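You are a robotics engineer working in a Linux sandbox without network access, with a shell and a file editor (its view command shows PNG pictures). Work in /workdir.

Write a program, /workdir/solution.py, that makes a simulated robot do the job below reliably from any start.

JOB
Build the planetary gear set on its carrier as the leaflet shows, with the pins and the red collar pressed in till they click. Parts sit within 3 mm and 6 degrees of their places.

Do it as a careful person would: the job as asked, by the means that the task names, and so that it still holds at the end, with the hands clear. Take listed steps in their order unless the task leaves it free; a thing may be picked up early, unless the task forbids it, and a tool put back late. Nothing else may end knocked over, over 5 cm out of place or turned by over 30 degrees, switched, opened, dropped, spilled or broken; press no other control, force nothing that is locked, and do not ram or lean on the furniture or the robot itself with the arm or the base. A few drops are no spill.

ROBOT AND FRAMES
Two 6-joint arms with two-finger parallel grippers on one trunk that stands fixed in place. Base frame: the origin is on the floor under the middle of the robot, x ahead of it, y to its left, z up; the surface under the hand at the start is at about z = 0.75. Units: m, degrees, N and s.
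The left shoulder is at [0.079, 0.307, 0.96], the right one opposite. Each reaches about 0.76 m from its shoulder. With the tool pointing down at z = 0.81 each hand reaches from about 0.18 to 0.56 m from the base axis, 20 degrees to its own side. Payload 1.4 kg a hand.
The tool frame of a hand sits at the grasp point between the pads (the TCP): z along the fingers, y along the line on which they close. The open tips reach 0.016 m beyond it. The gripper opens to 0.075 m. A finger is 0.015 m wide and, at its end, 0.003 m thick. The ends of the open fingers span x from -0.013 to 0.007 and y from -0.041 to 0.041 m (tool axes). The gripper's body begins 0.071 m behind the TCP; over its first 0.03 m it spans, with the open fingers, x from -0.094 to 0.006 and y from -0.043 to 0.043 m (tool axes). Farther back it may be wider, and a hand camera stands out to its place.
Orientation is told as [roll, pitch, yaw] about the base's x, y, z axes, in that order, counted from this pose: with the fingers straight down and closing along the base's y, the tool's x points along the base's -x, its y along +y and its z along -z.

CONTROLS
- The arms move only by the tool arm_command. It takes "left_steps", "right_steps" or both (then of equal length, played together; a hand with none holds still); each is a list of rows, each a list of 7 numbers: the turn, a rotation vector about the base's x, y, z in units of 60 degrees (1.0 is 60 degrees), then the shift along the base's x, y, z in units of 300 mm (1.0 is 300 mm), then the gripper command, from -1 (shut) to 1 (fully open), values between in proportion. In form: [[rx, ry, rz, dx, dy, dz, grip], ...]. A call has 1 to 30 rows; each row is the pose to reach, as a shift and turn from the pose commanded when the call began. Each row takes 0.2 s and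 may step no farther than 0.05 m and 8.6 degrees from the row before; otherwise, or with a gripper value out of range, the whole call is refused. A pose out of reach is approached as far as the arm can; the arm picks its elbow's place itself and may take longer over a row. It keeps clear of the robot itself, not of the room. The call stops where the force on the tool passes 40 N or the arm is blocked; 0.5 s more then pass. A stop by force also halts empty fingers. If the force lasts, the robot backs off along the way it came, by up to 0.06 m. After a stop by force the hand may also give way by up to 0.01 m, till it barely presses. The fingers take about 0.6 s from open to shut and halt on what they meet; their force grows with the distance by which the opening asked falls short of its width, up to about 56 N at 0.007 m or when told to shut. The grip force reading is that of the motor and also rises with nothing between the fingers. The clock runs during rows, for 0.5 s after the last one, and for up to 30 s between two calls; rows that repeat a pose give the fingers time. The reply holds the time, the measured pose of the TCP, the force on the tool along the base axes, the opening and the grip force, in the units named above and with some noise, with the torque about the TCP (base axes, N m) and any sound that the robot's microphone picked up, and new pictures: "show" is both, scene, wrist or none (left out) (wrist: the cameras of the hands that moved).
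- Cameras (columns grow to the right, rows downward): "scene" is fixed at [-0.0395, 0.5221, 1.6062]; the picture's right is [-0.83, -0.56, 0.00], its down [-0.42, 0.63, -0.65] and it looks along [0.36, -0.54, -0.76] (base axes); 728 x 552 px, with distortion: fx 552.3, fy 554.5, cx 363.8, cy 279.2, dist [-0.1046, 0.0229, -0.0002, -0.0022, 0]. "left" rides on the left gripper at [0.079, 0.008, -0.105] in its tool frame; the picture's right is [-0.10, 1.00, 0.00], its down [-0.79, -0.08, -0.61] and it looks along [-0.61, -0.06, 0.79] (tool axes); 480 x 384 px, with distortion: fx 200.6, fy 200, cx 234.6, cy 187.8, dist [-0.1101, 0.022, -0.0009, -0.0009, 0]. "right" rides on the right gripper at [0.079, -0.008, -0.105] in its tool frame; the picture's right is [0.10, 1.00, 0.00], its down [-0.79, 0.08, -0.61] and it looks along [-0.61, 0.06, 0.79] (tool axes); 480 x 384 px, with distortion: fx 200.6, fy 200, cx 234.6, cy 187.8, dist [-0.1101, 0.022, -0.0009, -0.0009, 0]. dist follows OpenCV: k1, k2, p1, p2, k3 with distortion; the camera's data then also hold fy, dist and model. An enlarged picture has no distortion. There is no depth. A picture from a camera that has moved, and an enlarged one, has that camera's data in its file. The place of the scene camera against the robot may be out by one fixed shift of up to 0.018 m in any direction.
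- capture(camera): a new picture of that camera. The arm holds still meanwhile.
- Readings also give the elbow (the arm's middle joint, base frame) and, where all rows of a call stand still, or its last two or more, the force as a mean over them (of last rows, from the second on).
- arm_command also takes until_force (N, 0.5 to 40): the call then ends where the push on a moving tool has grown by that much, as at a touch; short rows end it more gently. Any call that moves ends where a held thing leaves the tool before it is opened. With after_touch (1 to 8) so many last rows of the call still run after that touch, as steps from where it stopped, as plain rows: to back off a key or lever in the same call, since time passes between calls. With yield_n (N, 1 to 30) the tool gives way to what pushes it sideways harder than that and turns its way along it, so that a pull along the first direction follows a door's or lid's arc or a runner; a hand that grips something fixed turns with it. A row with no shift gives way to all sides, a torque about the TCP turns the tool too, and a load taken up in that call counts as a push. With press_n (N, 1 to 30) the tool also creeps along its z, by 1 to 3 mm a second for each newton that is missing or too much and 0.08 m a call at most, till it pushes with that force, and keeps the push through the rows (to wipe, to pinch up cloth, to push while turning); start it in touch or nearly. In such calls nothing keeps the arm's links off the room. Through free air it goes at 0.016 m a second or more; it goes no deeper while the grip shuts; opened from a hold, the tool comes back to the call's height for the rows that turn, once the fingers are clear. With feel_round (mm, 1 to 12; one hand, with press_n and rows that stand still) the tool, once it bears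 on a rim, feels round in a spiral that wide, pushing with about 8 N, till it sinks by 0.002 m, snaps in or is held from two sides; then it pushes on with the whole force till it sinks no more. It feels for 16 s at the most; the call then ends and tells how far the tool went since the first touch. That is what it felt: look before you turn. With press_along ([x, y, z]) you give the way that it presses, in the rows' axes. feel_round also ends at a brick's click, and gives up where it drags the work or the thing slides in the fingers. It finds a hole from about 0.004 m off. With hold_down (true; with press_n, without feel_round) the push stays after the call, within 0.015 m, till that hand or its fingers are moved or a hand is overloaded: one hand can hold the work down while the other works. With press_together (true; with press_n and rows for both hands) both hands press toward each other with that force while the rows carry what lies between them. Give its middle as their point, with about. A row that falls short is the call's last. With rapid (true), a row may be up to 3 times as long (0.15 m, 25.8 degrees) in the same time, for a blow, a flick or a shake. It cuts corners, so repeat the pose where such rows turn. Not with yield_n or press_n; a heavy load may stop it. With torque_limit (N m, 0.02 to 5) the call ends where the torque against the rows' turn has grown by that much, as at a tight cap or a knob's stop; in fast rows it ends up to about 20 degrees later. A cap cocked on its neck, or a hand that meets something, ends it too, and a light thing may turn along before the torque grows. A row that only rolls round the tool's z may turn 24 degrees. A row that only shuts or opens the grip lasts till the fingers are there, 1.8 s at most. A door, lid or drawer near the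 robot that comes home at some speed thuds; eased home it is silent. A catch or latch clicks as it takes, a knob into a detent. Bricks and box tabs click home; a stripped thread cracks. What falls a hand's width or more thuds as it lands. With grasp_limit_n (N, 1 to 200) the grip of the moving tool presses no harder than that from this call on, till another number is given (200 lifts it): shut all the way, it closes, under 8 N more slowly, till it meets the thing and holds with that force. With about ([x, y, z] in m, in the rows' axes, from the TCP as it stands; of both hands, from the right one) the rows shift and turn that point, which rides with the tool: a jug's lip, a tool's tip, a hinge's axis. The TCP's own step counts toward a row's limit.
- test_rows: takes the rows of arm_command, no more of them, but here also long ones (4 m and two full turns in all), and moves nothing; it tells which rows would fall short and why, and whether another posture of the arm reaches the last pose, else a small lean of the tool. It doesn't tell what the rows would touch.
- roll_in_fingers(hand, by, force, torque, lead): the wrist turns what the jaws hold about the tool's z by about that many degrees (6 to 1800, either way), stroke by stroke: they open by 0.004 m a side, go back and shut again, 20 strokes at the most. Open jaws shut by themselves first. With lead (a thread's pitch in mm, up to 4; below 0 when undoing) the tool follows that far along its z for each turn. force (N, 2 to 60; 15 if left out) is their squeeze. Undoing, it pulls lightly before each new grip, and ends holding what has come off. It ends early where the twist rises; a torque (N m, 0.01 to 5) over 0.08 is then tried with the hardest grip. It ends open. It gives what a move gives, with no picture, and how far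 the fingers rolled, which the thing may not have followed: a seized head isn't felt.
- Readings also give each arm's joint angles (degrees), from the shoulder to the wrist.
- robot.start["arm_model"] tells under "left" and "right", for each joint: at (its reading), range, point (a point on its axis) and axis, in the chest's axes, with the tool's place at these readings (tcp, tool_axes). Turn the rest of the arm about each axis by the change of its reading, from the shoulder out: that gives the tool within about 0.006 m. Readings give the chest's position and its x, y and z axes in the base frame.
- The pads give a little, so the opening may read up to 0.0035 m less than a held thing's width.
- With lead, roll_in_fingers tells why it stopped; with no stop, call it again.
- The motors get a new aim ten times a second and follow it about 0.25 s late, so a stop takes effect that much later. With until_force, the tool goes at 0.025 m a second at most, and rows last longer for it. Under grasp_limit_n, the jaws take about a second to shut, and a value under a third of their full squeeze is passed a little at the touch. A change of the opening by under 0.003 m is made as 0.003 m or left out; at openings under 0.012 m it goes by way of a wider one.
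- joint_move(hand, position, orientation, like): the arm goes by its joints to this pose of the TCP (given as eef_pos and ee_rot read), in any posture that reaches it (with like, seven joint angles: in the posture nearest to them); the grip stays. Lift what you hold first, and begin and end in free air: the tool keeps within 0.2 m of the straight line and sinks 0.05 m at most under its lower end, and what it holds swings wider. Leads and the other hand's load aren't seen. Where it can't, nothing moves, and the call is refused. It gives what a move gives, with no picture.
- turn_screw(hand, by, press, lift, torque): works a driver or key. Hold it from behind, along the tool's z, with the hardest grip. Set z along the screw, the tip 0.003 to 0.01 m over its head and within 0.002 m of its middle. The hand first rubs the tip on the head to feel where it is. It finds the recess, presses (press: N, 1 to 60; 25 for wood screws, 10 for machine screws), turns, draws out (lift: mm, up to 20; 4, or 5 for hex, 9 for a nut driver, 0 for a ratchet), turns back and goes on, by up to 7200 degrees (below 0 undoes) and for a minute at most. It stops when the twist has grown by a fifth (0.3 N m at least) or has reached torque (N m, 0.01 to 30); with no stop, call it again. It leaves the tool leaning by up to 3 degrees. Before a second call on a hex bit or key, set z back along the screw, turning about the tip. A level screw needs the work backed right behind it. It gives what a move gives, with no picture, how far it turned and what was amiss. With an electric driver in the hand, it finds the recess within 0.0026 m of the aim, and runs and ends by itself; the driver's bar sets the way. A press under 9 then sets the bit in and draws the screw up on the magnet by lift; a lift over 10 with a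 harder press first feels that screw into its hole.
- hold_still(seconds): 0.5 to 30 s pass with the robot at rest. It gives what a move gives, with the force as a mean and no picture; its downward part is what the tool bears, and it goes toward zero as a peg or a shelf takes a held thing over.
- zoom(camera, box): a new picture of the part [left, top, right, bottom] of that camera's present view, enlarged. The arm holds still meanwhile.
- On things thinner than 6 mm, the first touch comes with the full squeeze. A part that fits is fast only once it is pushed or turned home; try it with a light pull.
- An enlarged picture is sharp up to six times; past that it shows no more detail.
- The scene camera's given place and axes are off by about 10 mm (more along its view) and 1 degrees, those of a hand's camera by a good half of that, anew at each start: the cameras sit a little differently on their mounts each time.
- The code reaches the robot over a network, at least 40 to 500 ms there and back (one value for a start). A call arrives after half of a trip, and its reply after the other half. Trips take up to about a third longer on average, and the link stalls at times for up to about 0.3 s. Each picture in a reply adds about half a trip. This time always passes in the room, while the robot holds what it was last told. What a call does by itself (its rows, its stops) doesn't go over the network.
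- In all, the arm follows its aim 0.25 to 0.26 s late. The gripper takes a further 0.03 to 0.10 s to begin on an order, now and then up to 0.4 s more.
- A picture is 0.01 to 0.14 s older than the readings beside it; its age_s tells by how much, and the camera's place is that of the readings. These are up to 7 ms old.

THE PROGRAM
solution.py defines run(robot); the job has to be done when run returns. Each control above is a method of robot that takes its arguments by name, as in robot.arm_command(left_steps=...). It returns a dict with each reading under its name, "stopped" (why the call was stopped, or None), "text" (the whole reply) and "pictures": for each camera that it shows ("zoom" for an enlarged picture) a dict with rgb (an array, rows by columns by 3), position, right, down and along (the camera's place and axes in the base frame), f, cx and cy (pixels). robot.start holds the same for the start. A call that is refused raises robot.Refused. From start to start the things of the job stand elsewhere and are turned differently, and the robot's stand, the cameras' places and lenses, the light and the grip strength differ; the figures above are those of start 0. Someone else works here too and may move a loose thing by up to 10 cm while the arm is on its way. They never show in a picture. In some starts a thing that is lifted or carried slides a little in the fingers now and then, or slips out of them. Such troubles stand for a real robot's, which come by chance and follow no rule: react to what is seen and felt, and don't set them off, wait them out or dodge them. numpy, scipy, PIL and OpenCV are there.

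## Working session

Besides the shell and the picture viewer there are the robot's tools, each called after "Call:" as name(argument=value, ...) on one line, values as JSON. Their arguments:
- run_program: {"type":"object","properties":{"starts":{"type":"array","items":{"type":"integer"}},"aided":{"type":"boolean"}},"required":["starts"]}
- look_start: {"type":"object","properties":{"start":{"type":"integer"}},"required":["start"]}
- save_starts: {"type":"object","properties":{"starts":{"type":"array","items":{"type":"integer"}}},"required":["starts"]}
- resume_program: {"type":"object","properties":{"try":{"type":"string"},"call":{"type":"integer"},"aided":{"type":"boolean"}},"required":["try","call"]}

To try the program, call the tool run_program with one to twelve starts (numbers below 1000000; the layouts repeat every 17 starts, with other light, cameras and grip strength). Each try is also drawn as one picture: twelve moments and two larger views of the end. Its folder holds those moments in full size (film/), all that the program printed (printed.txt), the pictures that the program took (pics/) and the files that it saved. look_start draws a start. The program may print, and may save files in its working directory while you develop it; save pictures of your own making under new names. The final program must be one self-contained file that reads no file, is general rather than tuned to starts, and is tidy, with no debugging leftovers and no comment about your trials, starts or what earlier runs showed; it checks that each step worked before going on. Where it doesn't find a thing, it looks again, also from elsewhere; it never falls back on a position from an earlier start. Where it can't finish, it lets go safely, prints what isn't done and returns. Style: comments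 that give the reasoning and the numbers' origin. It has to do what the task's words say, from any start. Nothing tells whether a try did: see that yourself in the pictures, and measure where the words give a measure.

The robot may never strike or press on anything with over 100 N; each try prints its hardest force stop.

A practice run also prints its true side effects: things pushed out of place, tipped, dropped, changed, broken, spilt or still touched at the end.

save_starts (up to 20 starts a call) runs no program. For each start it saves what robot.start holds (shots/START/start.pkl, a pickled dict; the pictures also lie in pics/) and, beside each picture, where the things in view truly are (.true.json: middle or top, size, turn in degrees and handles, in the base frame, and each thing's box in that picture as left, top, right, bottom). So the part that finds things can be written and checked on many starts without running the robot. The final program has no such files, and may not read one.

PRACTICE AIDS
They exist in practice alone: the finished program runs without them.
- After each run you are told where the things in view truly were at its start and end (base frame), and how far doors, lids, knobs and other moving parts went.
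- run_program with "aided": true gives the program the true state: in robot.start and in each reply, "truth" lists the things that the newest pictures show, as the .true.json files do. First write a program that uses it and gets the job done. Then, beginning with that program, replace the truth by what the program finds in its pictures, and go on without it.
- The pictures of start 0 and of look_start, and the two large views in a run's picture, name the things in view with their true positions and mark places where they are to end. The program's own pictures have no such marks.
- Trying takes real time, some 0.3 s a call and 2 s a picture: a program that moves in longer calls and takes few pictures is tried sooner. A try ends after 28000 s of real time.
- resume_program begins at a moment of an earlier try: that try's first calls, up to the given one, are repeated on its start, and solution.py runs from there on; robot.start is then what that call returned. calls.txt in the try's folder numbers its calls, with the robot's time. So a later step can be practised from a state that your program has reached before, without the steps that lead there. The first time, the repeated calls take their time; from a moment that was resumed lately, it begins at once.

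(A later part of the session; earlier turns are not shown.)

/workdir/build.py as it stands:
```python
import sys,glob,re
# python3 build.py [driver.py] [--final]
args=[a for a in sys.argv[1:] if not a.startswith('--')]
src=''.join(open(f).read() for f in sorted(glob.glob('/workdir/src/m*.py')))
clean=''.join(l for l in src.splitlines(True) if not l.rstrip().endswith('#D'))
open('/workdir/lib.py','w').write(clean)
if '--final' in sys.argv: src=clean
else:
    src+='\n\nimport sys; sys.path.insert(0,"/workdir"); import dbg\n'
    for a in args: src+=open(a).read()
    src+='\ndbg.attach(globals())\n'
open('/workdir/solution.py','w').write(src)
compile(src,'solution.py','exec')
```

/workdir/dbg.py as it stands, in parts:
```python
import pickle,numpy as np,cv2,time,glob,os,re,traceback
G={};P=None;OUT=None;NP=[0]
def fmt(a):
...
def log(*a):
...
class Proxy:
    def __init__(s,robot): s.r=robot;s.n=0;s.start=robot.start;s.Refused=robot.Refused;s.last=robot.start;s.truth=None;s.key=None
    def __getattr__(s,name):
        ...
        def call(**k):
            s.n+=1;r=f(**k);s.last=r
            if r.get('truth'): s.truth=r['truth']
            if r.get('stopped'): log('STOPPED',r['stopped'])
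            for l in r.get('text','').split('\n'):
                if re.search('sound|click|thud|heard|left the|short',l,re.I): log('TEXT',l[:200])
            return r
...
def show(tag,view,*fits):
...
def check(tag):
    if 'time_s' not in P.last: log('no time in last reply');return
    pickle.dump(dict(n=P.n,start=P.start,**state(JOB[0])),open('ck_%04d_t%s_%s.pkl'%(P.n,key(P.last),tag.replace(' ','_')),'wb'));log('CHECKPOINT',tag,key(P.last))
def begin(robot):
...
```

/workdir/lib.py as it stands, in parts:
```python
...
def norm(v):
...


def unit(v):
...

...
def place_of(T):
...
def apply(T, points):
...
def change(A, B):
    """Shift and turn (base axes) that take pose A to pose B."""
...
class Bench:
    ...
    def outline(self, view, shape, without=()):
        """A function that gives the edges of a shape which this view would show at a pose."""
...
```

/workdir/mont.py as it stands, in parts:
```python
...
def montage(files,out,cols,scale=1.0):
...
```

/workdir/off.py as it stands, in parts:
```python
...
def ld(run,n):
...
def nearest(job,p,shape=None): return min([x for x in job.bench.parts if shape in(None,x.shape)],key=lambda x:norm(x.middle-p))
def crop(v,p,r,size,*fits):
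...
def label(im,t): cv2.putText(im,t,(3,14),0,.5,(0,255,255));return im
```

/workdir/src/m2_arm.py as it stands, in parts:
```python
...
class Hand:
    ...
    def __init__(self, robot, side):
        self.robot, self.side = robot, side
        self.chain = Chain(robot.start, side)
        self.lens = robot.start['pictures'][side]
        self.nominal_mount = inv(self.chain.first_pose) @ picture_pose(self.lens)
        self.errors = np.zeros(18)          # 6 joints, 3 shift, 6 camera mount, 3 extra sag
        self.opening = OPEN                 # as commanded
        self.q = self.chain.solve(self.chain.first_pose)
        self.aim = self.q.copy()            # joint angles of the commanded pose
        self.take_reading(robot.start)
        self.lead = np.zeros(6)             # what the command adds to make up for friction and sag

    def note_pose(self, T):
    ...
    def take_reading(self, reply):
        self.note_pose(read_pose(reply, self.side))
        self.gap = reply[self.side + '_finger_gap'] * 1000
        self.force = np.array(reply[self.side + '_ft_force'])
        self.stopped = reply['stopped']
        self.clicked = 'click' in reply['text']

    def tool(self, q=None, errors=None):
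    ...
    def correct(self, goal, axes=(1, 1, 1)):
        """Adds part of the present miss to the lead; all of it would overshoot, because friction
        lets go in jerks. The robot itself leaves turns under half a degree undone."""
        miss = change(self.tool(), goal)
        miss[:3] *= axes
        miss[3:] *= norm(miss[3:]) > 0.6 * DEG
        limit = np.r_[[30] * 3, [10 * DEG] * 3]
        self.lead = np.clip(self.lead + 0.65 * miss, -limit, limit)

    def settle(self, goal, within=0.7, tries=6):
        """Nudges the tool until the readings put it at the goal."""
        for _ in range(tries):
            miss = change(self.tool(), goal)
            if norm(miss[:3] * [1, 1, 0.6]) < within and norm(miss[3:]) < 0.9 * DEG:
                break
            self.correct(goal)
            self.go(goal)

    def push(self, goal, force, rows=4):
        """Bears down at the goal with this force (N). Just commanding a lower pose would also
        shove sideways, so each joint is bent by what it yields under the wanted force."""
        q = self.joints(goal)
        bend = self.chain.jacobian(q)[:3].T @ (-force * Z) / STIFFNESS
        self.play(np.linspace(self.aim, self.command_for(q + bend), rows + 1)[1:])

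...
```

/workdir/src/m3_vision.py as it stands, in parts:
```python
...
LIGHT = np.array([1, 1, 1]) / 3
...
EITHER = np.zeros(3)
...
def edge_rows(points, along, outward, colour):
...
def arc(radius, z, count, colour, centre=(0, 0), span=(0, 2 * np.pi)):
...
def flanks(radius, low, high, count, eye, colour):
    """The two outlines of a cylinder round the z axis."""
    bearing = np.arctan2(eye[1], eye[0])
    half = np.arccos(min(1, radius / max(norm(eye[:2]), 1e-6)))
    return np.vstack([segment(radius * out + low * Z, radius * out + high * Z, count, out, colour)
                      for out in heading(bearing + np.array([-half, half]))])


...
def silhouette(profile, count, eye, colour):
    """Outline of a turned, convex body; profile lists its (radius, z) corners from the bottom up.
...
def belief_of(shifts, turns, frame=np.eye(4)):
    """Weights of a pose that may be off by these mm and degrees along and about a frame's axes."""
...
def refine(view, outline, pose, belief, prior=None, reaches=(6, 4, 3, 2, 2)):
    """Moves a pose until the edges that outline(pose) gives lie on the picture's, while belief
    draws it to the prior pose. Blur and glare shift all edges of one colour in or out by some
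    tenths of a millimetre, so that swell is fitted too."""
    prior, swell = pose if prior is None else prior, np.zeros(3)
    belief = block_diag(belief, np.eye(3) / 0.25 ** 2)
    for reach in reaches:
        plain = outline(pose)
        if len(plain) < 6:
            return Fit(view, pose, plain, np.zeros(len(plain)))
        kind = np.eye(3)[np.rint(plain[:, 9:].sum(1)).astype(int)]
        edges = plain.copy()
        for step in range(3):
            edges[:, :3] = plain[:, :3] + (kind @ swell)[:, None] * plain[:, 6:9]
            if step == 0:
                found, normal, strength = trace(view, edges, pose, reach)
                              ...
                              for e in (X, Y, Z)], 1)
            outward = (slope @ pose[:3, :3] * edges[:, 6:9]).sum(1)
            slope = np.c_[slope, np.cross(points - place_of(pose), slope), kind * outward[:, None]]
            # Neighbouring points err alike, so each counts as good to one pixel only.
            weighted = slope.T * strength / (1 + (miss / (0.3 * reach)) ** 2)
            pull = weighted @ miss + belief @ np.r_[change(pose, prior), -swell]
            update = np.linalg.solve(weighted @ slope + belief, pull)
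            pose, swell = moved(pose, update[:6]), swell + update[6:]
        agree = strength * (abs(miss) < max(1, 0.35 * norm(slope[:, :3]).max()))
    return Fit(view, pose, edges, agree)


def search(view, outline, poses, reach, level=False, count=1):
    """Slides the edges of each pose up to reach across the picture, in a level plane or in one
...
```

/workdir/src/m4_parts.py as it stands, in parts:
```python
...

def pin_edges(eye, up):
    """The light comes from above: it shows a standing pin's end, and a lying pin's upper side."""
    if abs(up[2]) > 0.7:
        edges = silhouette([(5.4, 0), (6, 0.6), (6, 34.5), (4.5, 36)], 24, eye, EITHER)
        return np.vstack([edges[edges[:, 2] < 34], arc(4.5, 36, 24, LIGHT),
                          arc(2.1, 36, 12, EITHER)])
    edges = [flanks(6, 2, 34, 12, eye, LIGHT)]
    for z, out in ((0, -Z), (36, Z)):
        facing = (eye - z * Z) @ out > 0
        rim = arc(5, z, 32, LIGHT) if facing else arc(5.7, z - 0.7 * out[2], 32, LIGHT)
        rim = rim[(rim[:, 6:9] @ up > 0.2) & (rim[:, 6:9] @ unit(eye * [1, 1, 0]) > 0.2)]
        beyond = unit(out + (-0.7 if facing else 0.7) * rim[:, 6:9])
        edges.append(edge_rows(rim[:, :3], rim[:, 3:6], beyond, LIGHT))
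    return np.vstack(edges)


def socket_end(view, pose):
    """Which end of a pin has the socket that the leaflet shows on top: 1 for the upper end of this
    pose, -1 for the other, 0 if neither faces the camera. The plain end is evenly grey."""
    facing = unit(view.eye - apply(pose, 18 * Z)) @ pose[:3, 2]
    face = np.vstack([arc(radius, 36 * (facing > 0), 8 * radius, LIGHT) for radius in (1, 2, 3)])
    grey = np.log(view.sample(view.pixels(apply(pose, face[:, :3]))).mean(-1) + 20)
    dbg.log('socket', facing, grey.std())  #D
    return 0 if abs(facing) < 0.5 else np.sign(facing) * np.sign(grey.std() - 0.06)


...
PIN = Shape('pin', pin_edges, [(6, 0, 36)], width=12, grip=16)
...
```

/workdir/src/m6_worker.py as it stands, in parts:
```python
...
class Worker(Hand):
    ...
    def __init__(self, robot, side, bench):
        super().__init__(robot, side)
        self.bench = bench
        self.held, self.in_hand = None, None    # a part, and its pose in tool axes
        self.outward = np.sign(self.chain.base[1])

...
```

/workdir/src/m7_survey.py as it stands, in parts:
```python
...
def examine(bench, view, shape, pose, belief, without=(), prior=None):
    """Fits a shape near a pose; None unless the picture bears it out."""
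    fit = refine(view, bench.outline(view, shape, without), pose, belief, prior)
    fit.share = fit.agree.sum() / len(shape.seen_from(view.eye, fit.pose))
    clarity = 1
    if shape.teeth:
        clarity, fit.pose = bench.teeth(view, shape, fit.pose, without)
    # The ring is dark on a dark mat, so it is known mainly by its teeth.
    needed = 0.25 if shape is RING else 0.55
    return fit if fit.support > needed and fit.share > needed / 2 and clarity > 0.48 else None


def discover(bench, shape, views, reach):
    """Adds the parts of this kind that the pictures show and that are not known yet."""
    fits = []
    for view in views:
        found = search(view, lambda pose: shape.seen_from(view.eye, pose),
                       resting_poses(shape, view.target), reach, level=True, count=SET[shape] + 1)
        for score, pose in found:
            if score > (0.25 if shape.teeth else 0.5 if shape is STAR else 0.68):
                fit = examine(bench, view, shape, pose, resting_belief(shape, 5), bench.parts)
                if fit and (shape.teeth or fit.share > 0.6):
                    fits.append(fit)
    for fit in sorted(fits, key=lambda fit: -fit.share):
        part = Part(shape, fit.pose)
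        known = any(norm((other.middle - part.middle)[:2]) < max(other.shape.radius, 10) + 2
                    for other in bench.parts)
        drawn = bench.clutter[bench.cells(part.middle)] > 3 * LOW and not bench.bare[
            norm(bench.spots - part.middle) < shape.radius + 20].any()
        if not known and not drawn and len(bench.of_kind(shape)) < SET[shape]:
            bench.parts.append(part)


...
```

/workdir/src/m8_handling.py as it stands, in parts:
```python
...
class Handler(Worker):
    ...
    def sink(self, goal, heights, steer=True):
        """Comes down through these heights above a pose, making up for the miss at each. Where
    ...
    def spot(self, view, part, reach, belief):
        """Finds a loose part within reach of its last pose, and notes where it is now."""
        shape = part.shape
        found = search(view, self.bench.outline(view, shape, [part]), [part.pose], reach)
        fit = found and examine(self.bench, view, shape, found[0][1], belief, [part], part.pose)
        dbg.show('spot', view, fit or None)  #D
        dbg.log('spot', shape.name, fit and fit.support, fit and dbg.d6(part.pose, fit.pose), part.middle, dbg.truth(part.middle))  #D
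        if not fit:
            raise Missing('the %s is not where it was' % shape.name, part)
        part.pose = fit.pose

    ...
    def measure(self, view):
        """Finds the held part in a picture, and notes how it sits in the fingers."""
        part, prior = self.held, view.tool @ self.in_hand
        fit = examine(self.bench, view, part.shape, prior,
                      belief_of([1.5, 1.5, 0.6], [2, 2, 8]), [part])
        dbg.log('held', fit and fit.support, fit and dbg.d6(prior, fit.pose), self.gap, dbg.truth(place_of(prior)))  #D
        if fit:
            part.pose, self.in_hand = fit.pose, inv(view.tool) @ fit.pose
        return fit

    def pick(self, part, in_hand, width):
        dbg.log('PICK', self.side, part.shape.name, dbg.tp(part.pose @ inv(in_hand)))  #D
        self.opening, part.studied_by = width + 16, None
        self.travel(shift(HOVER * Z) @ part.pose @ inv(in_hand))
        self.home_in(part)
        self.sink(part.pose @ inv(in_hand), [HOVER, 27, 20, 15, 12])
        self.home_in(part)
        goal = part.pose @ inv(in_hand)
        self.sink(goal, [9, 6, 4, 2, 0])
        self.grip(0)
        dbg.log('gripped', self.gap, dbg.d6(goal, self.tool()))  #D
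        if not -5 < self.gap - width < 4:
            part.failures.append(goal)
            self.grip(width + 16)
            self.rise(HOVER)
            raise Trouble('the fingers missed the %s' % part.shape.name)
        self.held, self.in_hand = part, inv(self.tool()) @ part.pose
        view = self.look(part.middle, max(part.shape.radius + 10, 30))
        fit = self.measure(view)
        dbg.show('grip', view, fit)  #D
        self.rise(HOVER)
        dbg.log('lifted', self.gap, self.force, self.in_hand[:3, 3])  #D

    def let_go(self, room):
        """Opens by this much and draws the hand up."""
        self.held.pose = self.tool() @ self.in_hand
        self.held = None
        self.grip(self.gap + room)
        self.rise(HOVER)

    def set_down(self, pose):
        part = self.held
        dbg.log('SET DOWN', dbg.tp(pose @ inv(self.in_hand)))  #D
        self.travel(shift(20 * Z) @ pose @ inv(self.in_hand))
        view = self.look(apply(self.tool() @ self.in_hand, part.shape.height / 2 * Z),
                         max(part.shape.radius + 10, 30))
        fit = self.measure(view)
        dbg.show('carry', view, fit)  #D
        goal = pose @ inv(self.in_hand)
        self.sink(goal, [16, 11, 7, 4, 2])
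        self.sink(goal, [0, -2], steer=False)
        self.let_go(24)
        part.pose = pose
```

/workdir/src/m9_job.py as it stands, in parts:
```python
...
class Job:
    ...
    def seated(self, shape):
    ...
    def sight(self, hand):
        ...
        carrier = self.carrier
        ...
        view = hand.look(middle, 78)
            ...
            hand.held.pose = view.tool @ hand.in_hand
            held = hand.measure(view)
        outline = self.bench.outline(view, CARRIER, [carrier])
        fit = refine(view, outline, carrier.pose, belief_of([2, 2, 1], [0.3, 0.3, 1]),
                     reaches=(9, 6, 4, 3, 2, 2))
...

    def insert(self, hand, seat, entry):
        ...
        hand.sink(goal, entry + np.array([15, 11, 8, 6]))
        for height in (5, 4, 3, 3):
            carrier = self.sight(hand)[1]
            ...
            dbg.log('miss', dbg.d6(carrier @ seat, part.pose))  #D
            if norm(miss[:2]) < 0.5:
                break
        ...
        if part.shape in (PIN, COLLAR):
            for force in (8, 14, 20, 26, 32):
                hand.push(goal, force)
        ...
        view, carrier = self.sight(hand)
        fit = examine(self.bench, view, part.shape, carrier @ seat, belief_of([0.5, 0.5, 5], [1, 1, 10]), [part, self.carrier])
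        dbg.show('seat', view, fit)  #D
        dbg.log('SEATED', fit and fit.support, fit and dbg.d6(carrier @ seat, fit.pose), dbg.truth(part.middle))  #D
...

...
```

View /workdir/v/a.png

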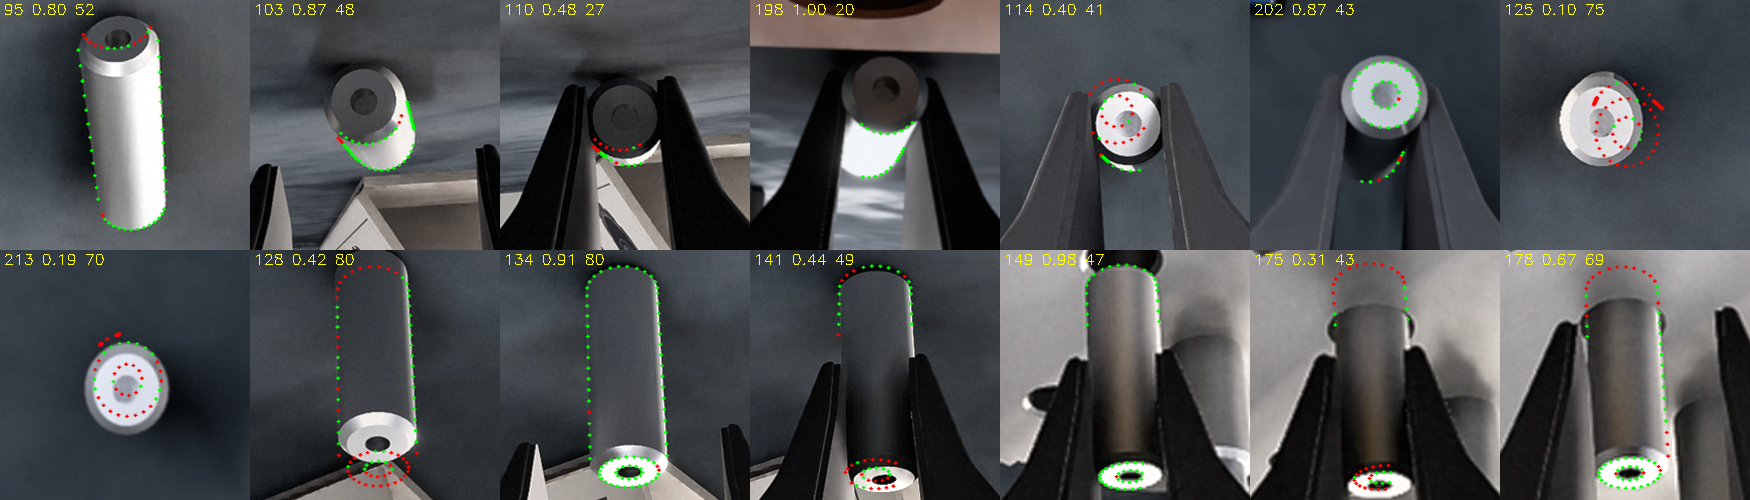

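```bash
cd /workdir; python3 - <<'E'
s=open('src/m2_arm.py').read()
s=s.replace("self.clicked = 'click' in reply['text']","self.clicked = 'snap' in reply['text'] or 'click' in reply['text']")
s=s.replace('''        miss = change(self.tool(), goal)
        miss[:3] *= axes
''','''        miss = change(self.tool() @ self.in_hand, goal @ self.in_hand)
        miss[:3] *= axes
''')
s=s.replace('''        self.take_reading(robot.start)
''','''        self.take_reading(robot.start)
        self.held, self.in_hand = None, np.eye(4)   # a part, and its pose in tool axes
''')
a=s.index('    def settle(');b=s.index('    def push(')
s=s[:a]+s[b:]
open('src/m2_arm.py','w').write(s)
s=open('src/m6_worker.py').read()
s=s.replace("        self.held, self.in_hand = None, None    # a part, and its pose in tool axes\n","")
open('src/m6_worker.py','w').write(s)

s=open('src/m3_vision.py').read()
s=s.replace('''    half = np.arccos(min(1, radius / max(norm(eye[:2]), 1e-6)))
''','''    half = np.arccos(min(1, radius / max(norm(eye[:2]), 1e-6)))
    count = int(count * norm(unit(eye)[:2]) + 0.5)
''')
s=s.replace('''    for reach in reaches:
        plain''','''    detail = view.lens['f'] / norm(place_of(pose) - view.eye)          # pixels to a millimetre
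    for reach in np.rint(np.array(reaches) * max(1, detail / 3)):
        plain''')
s=s.replace("abs(miss) < max(1, 0.35 * norm(slope[:, :3]).max()))","abs(miss) < max(1, 0.35 * detail))")
open('src/m3_vision.py','w').write(s)

s=open('src/m4_parts.py').read()
a=s.index('def pin_edges');b=s.index('def socket_end')
s=s[:a]+'''def pin_edges(eye, up):
    """The light comes from above: it shows a standing pin's end, and a lying pin's upper side."""
    profile = [(5.4, 0), (6, 0.6), (6, 34.5), (4.5, 36)]
    socket = arc(2.1, 36, 12 * (unit(eye - 36 * Z)[2] > 0.5), -LIGHT)
    if abs(up[2]) > 0.7:
        face = arc(*profile[-1 if up[2] > 0 else 0], 24, LIGHT)
        edges = silhouette(profile, 24, eye, EITHER)
        return np.vstack([edges[abs(edges[:, 2] - face[0, 2]) > 0.1], face, socket])
    edges = [flanks(6, 2, 34, 12, eye, LIGHT), socket]
    for (radius, z), out in zip(profile, (-Z, -Z, Z, Z)):
        facing = unit(eye - z * Z) @ out
        # The rim of an end shows until the chamfer hides it; that of the chamfer shows as a step
        # only from along the pin.
        if facing > -0.5 if radius < 6 else abs(facing) > 0.75 or facing <= -0.5:
            rim = arc(radius, z, 32, LIGHT)
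            rim = rim[(rim[:, 6:9] @ up > 0.2) & (rim[:, 6:9] @ unit(eye * [1, 1, 0]) > 0.2)]
            beyond = unit(out - 0.7 * np.sign(facing) * rim[:, 6:9])
            edges.append(edge_rows(rim[:, :3], rim[:, 3:6], beyond, LIGHT))
    return np.vstack(edges)


'''+s[b:]
s=s.replace("np.sign(grey.std() - 0.06)","np.sign(grey.std() - 0.045)")
open('src/m4_parts.py','w').write(s)

s=open('src/m7_survey.py').read()
s=s.replace('''    fit = refine(view, bench.outline(view, shape, without), pose, belief, prior)
''','''    fit = refine(view, bench.outline(view, shape, without), pose, belief, prior)
    dbg.LAST = fit  #D
''')
s=s.replace('''def discover(''','''def locate(bench, view, part, poses, reach, belief):
    """Finds a known part within reach of one of these poses, of which the first is expected."""
    found = search(view, bench.outline(view, part.shape, [part]), poses, reach)
    return examine(bench, view, part.shape, found[0][1], belief, [part], poses[0]) if found else None


def discover(''')
open('src/m7_survey.py','w').write(s)

s=open('src/m8_handling.py').read()
s=s.replace('''        found = search(view, self.bench.outline(view, shape, [part]), [part.pose], reach)
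        fit = found and examine(self.bench, view, shape, found[0][1], belief, [part], part.pose)
        dbg.show('spot', view, fit or None)  #D
''','''        fit = locate(self.bench, view, part, [part.pose], reach, belief)
        dbg.show('spot', view, dbg.LAST)  #D
''')
s=s.replace('''        fit = examine(self.bench, view, part.shape, prior,
                      belief_of([1.5, 1.5, 0.6], [2, 2, 8]), [part])
''','''        fit = locate(self.bench, view, part, [prior], 5, belief_of([1.5, 1.5, 0.6], [2, 2, 8]))
''')
s=s.replace("dbg.show('grip', view, fit)","dbg.show('grip', view, dbg.LAST)").replace("dbg.show('carry', view, fit)","dbg.show('carry', view, dbg.LAST)")
s=s.replace("        fit = self.measure(view)\n","        self.measure(view)\n")
s=s.replace("        self.held = None\n","        self.held, self.in_hand = None, np.eye(4)\n")
s=s.replace('''        self.sink(goal, [16, 11, 7, 4, 2])
        self.sink(goal, [0, -2], steer=False)
''','''        self.sink(goal, [16, 11, 7, 4])
        height = self.sink(goal, np.arange(2, -9, -2), steer=False)
        dbg.log('touched', height)  #D
''')
open('src/m8_handling.py','w').write(s)
s=open('src/m9_job.py').read()
s=s.replace("[1, 1, 10]), [part, self.carrier])","[1, 1, 10]), [part])")
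s=s.replace("dbg.show('seat', view, fit)","dbg.show('seat', view, dbg.LAST)")
s=s.replace("            held = hand.measure(view)\n","            hand.measure(view)\n            held = dbg.LAST  #D\n").replace("        held = None\n","        held = None  #D\n")
s=s.replace("for force in (8, 14, 20, 26, 32):","for force in (8, 12, 16, 20, 24, 28):")
s=s.replace("for height in (5, 4, 3, 3):","for height in (5, 4, 4):").replace("if norm(miss[:2]) < 0.5:","if norm(miss[:2]) < 0.7:")
open('src/m9_job.py','w').write(s)
s=open('dbg.py').read()
s=s.replace("s.n+=1;r=f(**k);s.last=r","s.n+=1;r=f(**k)\n            if 'time_s' in r: s.last=r;s.ln=s.n")
s=s.replace("s.truth=None;s.key=None","s.truth=None;s.ln=None")
s=s.replace("    if 'time_s' not in P.last: log('no time in last reply');return\n","    if P.ln!=P.n: return\n")
s=s.replace("G={};P=None;OUT=None;NP=[0]","G={};P=None;LAST=None")
s=s.replace("sound|click|thud|heard|left the|short","sound|click|thud|heard|left the|short|slip")
open('dbg.py','w').write(s)
E
python3 build.py d2.py
cat > o10.py <<'E'
from off import *
ims=[]
for n in (95,103,110,198,114,202,125,213,128,134,141,149,175,178):
    job,h,v=ld('019',n);p=h.held or nearest(job,v.target,PIN)
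    if n==178:p=job.seated(PIN)[0]
    T=v.tool@h.in_hand if h.held else p.pose
    r=search(v,job.bench.outline(v,PIN,[p]),[T],7)[0]
    f=refine(v,job.bench.outline(v,PIN,[p]),r[1],belief_of([1.5,1.5,1],2),T)
    ims.append(label(crop(v,apply(f.pose,18*Z),20,220,f),'%d %.2f %.2f %d'%(n,r[0],f.support,len(f.edges))))
montage(ims,'v/a.png',7)
E
rm v/a.png; python3 o10.py
```

```text
(no output)
```

View /workdir/v/a.png

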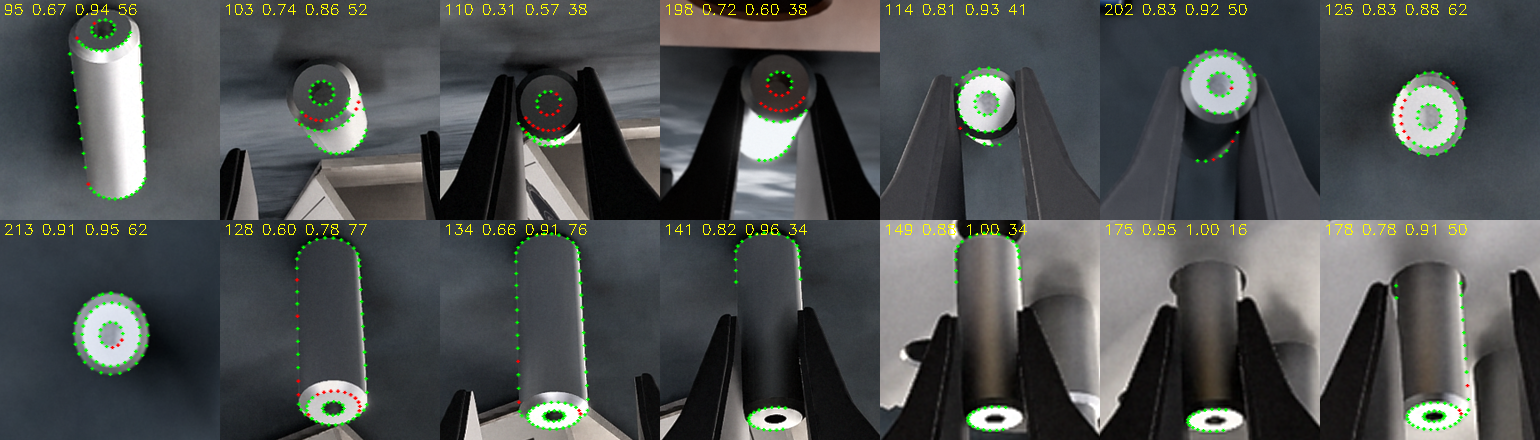

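```bash
cd /workdir && ls && wc -l src/*.py
```

```text
__pycache__
build.py
cal.pkl
d1.py
d2.py
dbg.py
det.pkl
dev.py
edge.py
fits.pkl
kin.py
lg
lib.py
mont.py
mv.py
o1.py
o10.py
o2.py
o3.py
o4.py
o5.py
o6.py
o7.py
o8.py
o9.py
obs.pkl
off.py
pics
plot.py
reach.py
runs
shots
solution.py
src
start0
t1.py
t2.py
t3.py
t4.py
t5.py
t6.py
t7.py
t8.py
v
  111 src/m1_geometry.py
  226 src/m2_arm.py
  255 src/m3_vision.py
  172 src/m4_parts.py
  143 src/m5_bench.py
   94 src/m6_worker.py
  160 src/m7_survey.py
  193 src/m8_handling.py
  163 src/m9_job.py
 1517 total
```

```bash
cd /workdir && cat src/m1*.py src/m2*.py
```

```text
"""Builds the planetary gear set on its carrier.

Lengths are millimetres and angles radians, except where the robot is spoken to.
A pose is a 4 x 4 matrix in the base frame.
"""
import cv2
import numpy as np
from scipy import ndimage
from scipy.linalg import block_diag
from scipy.optimize import least_squares

DEG = np.pi / 180
X, Y, Z = np.eye(3)
TABLE = 750.0                               # height of the bench, from the task


class Trouble(Exception):
    """A step did not work out; whoever catches this looks again and retries."""


class Missing(Trouble):
    """A part, given as the second argument, is not where it was thought to be."""


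# ------------------------------------------------------------------ geometry

def norm(v):
    return np.linalg.norm(v, axis=-1)


def unit(v):
    return v / (norm(v)[..., None] + 1e-12)


def wrap(angle, period=2 * np.pi):
    return (angle + period / 2) % period - period / 2


def heading(angle):
    """Level unit vector(s) at this bearing."""
    return np.stack([np.cos(angle), np.sin(angle), np.zeros_like(angle)], -1)


def shift(v):
    v = np.asarray(v, float)
    T = np.tile(np.eye(4), v.shape[:-1] + (1, 1))
    T[..., :3, 3] = v
    return T


def spin(axis, angle):
    """Turn(s) about the x, y or z axis (0, 1, 2)."""
    T = np.tile(np.eye(4), np.shape(angle) + (1, 1))
    i, j = (axis + 1) % 3, (axis + 2) % 3
    T[..., i, i] = T[..., j, j] = np.cos(angle)
    T[..., j, i] = np.sin(angle)
    T[..., i, j] = -np.sin(angle)
    return T


def twist(v):
    """Pose from six numbers: a shift and a rotation vector."""
    T = shift(v[:3])
    T[:3, :3] = cv2.Rodrigues(np.array(v[3:], float))[0]
    return T


def untwist(T):
    return np.r_[T[:3, 3], cv2.Rodrigues(np.ascontiguousarray(T[:3, :3]))[0].ravel()]


def inv(T):
    return np.linalg.inv(T)


def place_of(T):
    return T[..., :3, 3]


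def yaw_of(T):
    return np.arctan2(T[1, 0], T[0, 0])


def tilt_of(T):
    return np.arccos(np.clip(T[2, 2], -1, 1))


def apply(T, points):
    return points @ np.swapaxes(T[..., :3, :3], -1, -2) + (
        place_of(T) if T.ndim == 2 else place_of(T)[..., None, :])


def upright(place, yaw=0.0):
    return shift(place) @ spin(2, yaw)


def tool_pose(place, yaw, lean):
    """Fingers down, facing along yaw; a positive lean tips them forward, away from the camera."""
    return shift(place) @ spin(2, yaw) @ spin(1, np.pi - lean)


def change(A, B):
    """Shift and turn (base axes) that take pose A to pose B."""
    return np.r_[place_of(B) - place_of(A), untwist(B @ inv(A))[3:]]


def moved(T, step):
    """Pose T after a shift and a turn (base axes) about its own origin."""
    out = twist(np.r_[0, 0, 0, step[3:]]) @ T
    out[:3, 3] = place_of(T) + step[:3]
    return out


# ---------------------------------------------------------------------- arms

OPEN = 75.0                                 # widest opening of the fingers
# Stiffness of the joints in N mm per radian, from how far they yield under a known push.
STIFFNESS = np.array([75e3, 75e3, 75e3, 9.5e3, 9.5e3, 9.5e3])
# Beyond the motors, and so unseen by the readings: play in the swivel, and sag of shoulder, elbow
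# and wrist (rows) as upper arm, forearm and hand (columns) stick out level. Both were measured
# by looking at things of known place from many postures.
PLAY = 0.15 * DEG
SAG = np.array([[0.75, 0.5, 0.25], [0, 0.55, 0.25], [0, 0, 0.6]]) * DEG


def read_pose(reply, side):
    roll, pitch, yaw = np.radians(reply[side + '_ee_rot'])
    return (shift(np.array(reply[side + '_eef_pos']) * 1000) @ spin(2, yaw) @ spin(1, pitch)
            @ spin(0, roll) @ spin(1, np.pi))


def frame(origin, axes):
    """Pose from an origin in metres and three axes, which come rounded."""
    T = shift(np.array(origin) * 1000)
    u, _, v = np.linalg.svd(np.transpose(axes))
    T[:3, :3] = u @ v
    return T


def picture_pose(picture):
    return frame(picture['position'], [picture[k] for k in ('right', 'down', 'along')])


class Chain:
    """Closed-form kinematics: a swivel, three joints that pitch, a side tilt and a roll."""
    AXES = (2, 1, 1, 1, 0, 2)

    def __init__(self, start, side):
        model = start['arm_model'][side]
        used = [i for i, axis in enumerate(model['axis']) if any(axis)]
        chest = np.array(start['chest position'])
        point = (np.array(model['point'])[used] + chest) * 1000
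        axis = np.array(model['axis'])[used]
        self.first_pose = tool = frame(model['tcp'] + chest, model['tool_axes'])
        wrist = point[5] + axis[5] * ((point[4] - point[5]) @ axis[5])
        self.base = np.r_[point[0, :2], point[1, 2]]
        self.crank = norm(point[1] - self.base)
        self.upper, self.fore, self.link = norm(np.diff([*point[1:4], wrist], axis=0))
        self.offset = -apply(inv(tool), wrist)
        q = self.solve(tool)
        sign = np.sign((self.jacobian(q)[3:].T * axis).sum(1))
        travel = np.radians(np.array(model['range']) - np.array(model['at'])[:, None])[used]
        self.low, self.high = np.sort(q[:, None] + sign[:, None] * travel).T

    def frames(self, q):
        steps = (self.base, self.crank * X, self.upper * Z, self.fore * Z, self.link * Z, 0 * Z)
        out = [np.eye(4)]
        for i, (step, axis) in enumerate(zip(steps, self.AXES)):
            out.append(out[-1] @ shift(step) @ spin(axis, q[..., i]))
        return out[1:] + [out[-1] @ shift(self.offset)]

    def pose(self, q):
        return self.frames(q)[-1]

    def jacobian(self, q):
        *joints, tool = self.frames(q)
        axis = np.array([T[:3, k] for T, k in zip(joints, self.AXES)])
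        lever = place_of(tool) - place_of(np.array(joints))
        return np.vstack([np.cross(axis, lever).T, axis.T])

    def solve(self, T):
        """Joint angles, elbow up; out of reach, those of the stretched arm."""
        wrist = place_of(T) - T[..., :3, :3] @ self.offset - self.base
        swivel = np.arctan2(wrist[..., 1], wrist[..., 0])
        M = spin(2, -swivel) @ T
        pitch = np.arctan2(M[..., 0, 2], M[..., 2, 2]) % (2 * np.pi)
        out = norm(wrist[..., :2]) - self.crank - self.link * np.sin(pitch)
        up = wrist[..., 2] - self.link * np.cos(pitch)
        a, b = self.upper, self.fore
        elbow = np.arccos(np.clip((out ** 2 + up ** 2 - a * a - b * b) / (2 * a * b), -1, 1))
        shoulder = np.arctan2(out, up) - np.arctan2(b * np.sin(elbow), a + b * np.cos(elbow))
        return np.stack([swivel, shoulder, elbow, pitch - shoulder - elbow,
                         -np.arcsin(np.clip(M[..., 1, 2], -1, 1)),
                         np.arctan2(M[..., 1, 0], M[..., 1, 1])], -1)


def joint_errors(q, errors):
    out = np.zeros_like(q) + errors[:6]
    # Counted from a posture in the middle of the work, so that the offsets stay small.
    level = np.sin(np.cumsum(q[..., 1:4], -1)) - [0.4, 0.9, 0.3]
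    out[..., 1:4] += level @ SAG.T * (1 + errors[15:])
    return out


class Hand:
    """One arm with its gripper and camera.

    The readings come from the motors and miss the true pose by an offset in each joint and a
    shift of the whole arm; the camera sits a little off its nominal mount. These errors are
    measured on the carrier, and all poses that a Hand takes or gives are corrected by them.
    """

    def __init__(self, robot, side):
        self.robot, self.side = robot, side
        self.chain = Chain(robot.start, side)
        self.lens = robot.start['pictures'][side]
        self.nominal_mount = inv(self.chain.first_pose) @ picture_pose(self.lens)
        self.errors = np.zeros(18)          # 6 joints, 3 shift, 6 camera mount, 3 extra sag
        self.opening = OPEN                 # as commanded
        self.q = self.chain.solve(self.chain.first_pose)
        self.aim = self.q.copy()            # joint angles of the commanded pose
        self.take_reading(robot.start)
        self.held, self.in_hand = None, np.eye(4)   # a part, and its pose in tool axes
        self.lead = np.zeros(6)             # what the command adds to make up for friction and sag

    def note_pose(self, T):
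        q = self.chain.solve(T)
        q[0] = np.clip(self.q[0], q[0] - PLAY, q[0] + PLAY)
        self.q = q

    def take_reading(self, reply):
        self.note_pose(read_pose(reply, self.side))
        self.gap = reply[self.side + '_finger_gap'] * 1000
        self.force = np.array(reply[self.side + '_ft_force'])
        self.stopped = reply['stopped']
        self.clicked = 'snap' in reply['text'] or 'click' in reply['text']

    def tool(self, q=None, errors=None):
        q = self.q if q is None else q
        errors = self.errors if errors is None else errors
        return shift(errors[6:9]) @ self.chain.pose(q + joint_errors(q, errors))

    def mount(self, errors=None):
        return moved(self.nominal_mount, (self.errors if errors is None else errors)[9:15])

    def camera(self, q=None, errors=None):
        return self.tool(q, errors) @ self.mount(errors)

    def joints(self, T):
        true = self.chain.solve(shift(-self.errors[6:9]) @ T)
        return true - joint_errors(true - joint_errors(true, self.errors), self.errors)

    def leeway(self, T):
        """Angle left to the nearest joint limit. An arm that is stretched, or whose wrist is
        over its own base, follows badly; both count as limits."""
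        q = self.joints(T)
        room = np.minimum(q - self.chain.low, self.chain.high - q).min(-1)
        wrist = norm((place_of(self.chain.frames(q)[4]) - self.chain.base)[..., :2])
        return np.minimum(np.minimum(room, q[..., 2] - 16 * DEG), (wrist - 130) / 200)

    def command_for(self, q):
        """Joint angles to command so that the soft arm comes to rest at q."""
        q = self.chain.solve(moved(self.chain.pose(q), self.lead))
        return np.clip(q, self.chain.low + 0.5 * DEG, self.chain.high - 0.5 * DEG)

    def play(self, aims, **options):
        """Commands these joint angles, one to a row, with rows filled in wherever a step would
        pass the robot's limit of 50 mm or 8.6 degrees."""
        todo = [self.aim]
        for aim in aims:
            poses = self.chain.pose(np.linspace(todo[-1], aim, 5))
            step = np.max([norm(change(A, B).reshape(2, 3)) for A, B in zip(poses, poses[1:])], 0)
            count = int(max(4 * step / [44, 7.6 * DEG])) + 1
            todo += list(np.linspace(todo[-1], aim, count + 1)[1:])
        grip = float(np.clip(2 * self.opening / OPEN - 1, -1, 1))
        for first in range(1, len(todo), 30):
            part, origin = np.array(todo[first:first + 30]), self.chain.pose(self.aim)
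            steps = [change(origin, T) for T in self.chain.pose(part)]
            rows = [[*(step[3:] / (60 * DEG)).tolist(), *(step[:3] / 300).tolist(), grip]
                    for step in steps]
            self.take_reading(self.robot.arm_command(**{self.side + '_steps': rows}, **options))
            if self.stopped:                # the robot then commands the pose it has got to
                self.aim, self.lead = self.q.copy(), np.zeros(6)
                return
            self.aim = part[-1]

    def follow(self, path, pace=1.0):
        """Runs along a path of joint angles, easing in and out so that the soft arm doesn't swing.
        At pace 1 a row averages 22 mm or 4 degrees."""
        path = np.array([self.aim] + [self.command_for(q) for q in path])
        poses = self.chain.pose(path)
        steps = np.array([norm(change(A, B).reshape(2, 3)) for A, B in zip(poses, poses[1:])])
        length = np.r_[0, np.cumsum((steps / [22, 4 * DEG]).max(1) + 1e-9)]
        count = int(length[-1] / pace) + 2
        eased = (1 - np.cos(np.pi * np.arange(1, count + 1) / count)) / 2 * length[-1]
        aims = np.transpose([np.interp(eased, length, column) for column in path.T])
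        self.play([*aims, aims[-1], aims[-1]])  # two more rows let the arm come to rest

    def go(self, goal, pace=0.5):
        """Moves the tool along a straight line."""
        start = self.tool()
        step = change(start, goal)
        count = int(max(norm(step[:3]) / 10, norm(step[3:]) / (5 * DEG))) + 1
        self.follow([self.joints(moved(start, step * (k + 1) / count)) for k in range(count)], pace)

    def correct(self, goal, axes=(1, 1, 1)):
        """Adds part of the present miss to the lead; all of it would overshoot, because friction
        lets go in jerks. The robot itself leaves turns under half a degree undone."""
        miss = change(self.tool() @ self.in_hand, goal @ self.in_hand)
        miss[:3] *= axes
        miss[3:] *= norm(miss[3:]) > 0.6 * DEG
        limit = np.r_[[30] * 3, [10 * DEG] * 3]
        self.lead = np.clip(self.lead + 0.65 * miss, -limit, limit)

    def push(self, goal, force, rows=4):
        """Bears down at the goal with this force (N). Just commanding a lower pose would also
        shove sideways, so each joint is bent by what it yields under the wanted force."""
        q = self.joints(goal)
        bend = self.chain.jacobian(q)[:3].T @ (-force * Z) / STIFFNESS
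        self.play(np.linspace(self.aim, self.command_for(q + bend), rows + 1)[1:])

    def grip(self, opening, force=200):
        self.opening = opening
        self.play([self.aim] * 2, grasp_limit_n=force)

    def look(self, point, radius):
        """An enlarged picture that takes in this radius round a point."""
        lens = self.lens
        seen = apply(inv(self.camera()), np.asarray(point, float))
        # Past six times, a box 64 pixels high, enlarging shows no more.
        half = np.array([1.25, 1]) * np.clip(lens['f'] * radius / max(seen[2], 1), 32, 190)
        size = np.array(lens['rgb'].shape[1::-1])
        middle = np.clip(project(lens, seen), half, size - half)
        box = [int(round(v)) for v in (*(middle - half), *(middle + half))]
        picture = self.robot.zoom(camera=self.side, box=box)['pictures']['zoom']
        self.note_pose(picture_pose(picture) @ inv(self.nominal_mount))
        return View(picture, self, point)
```

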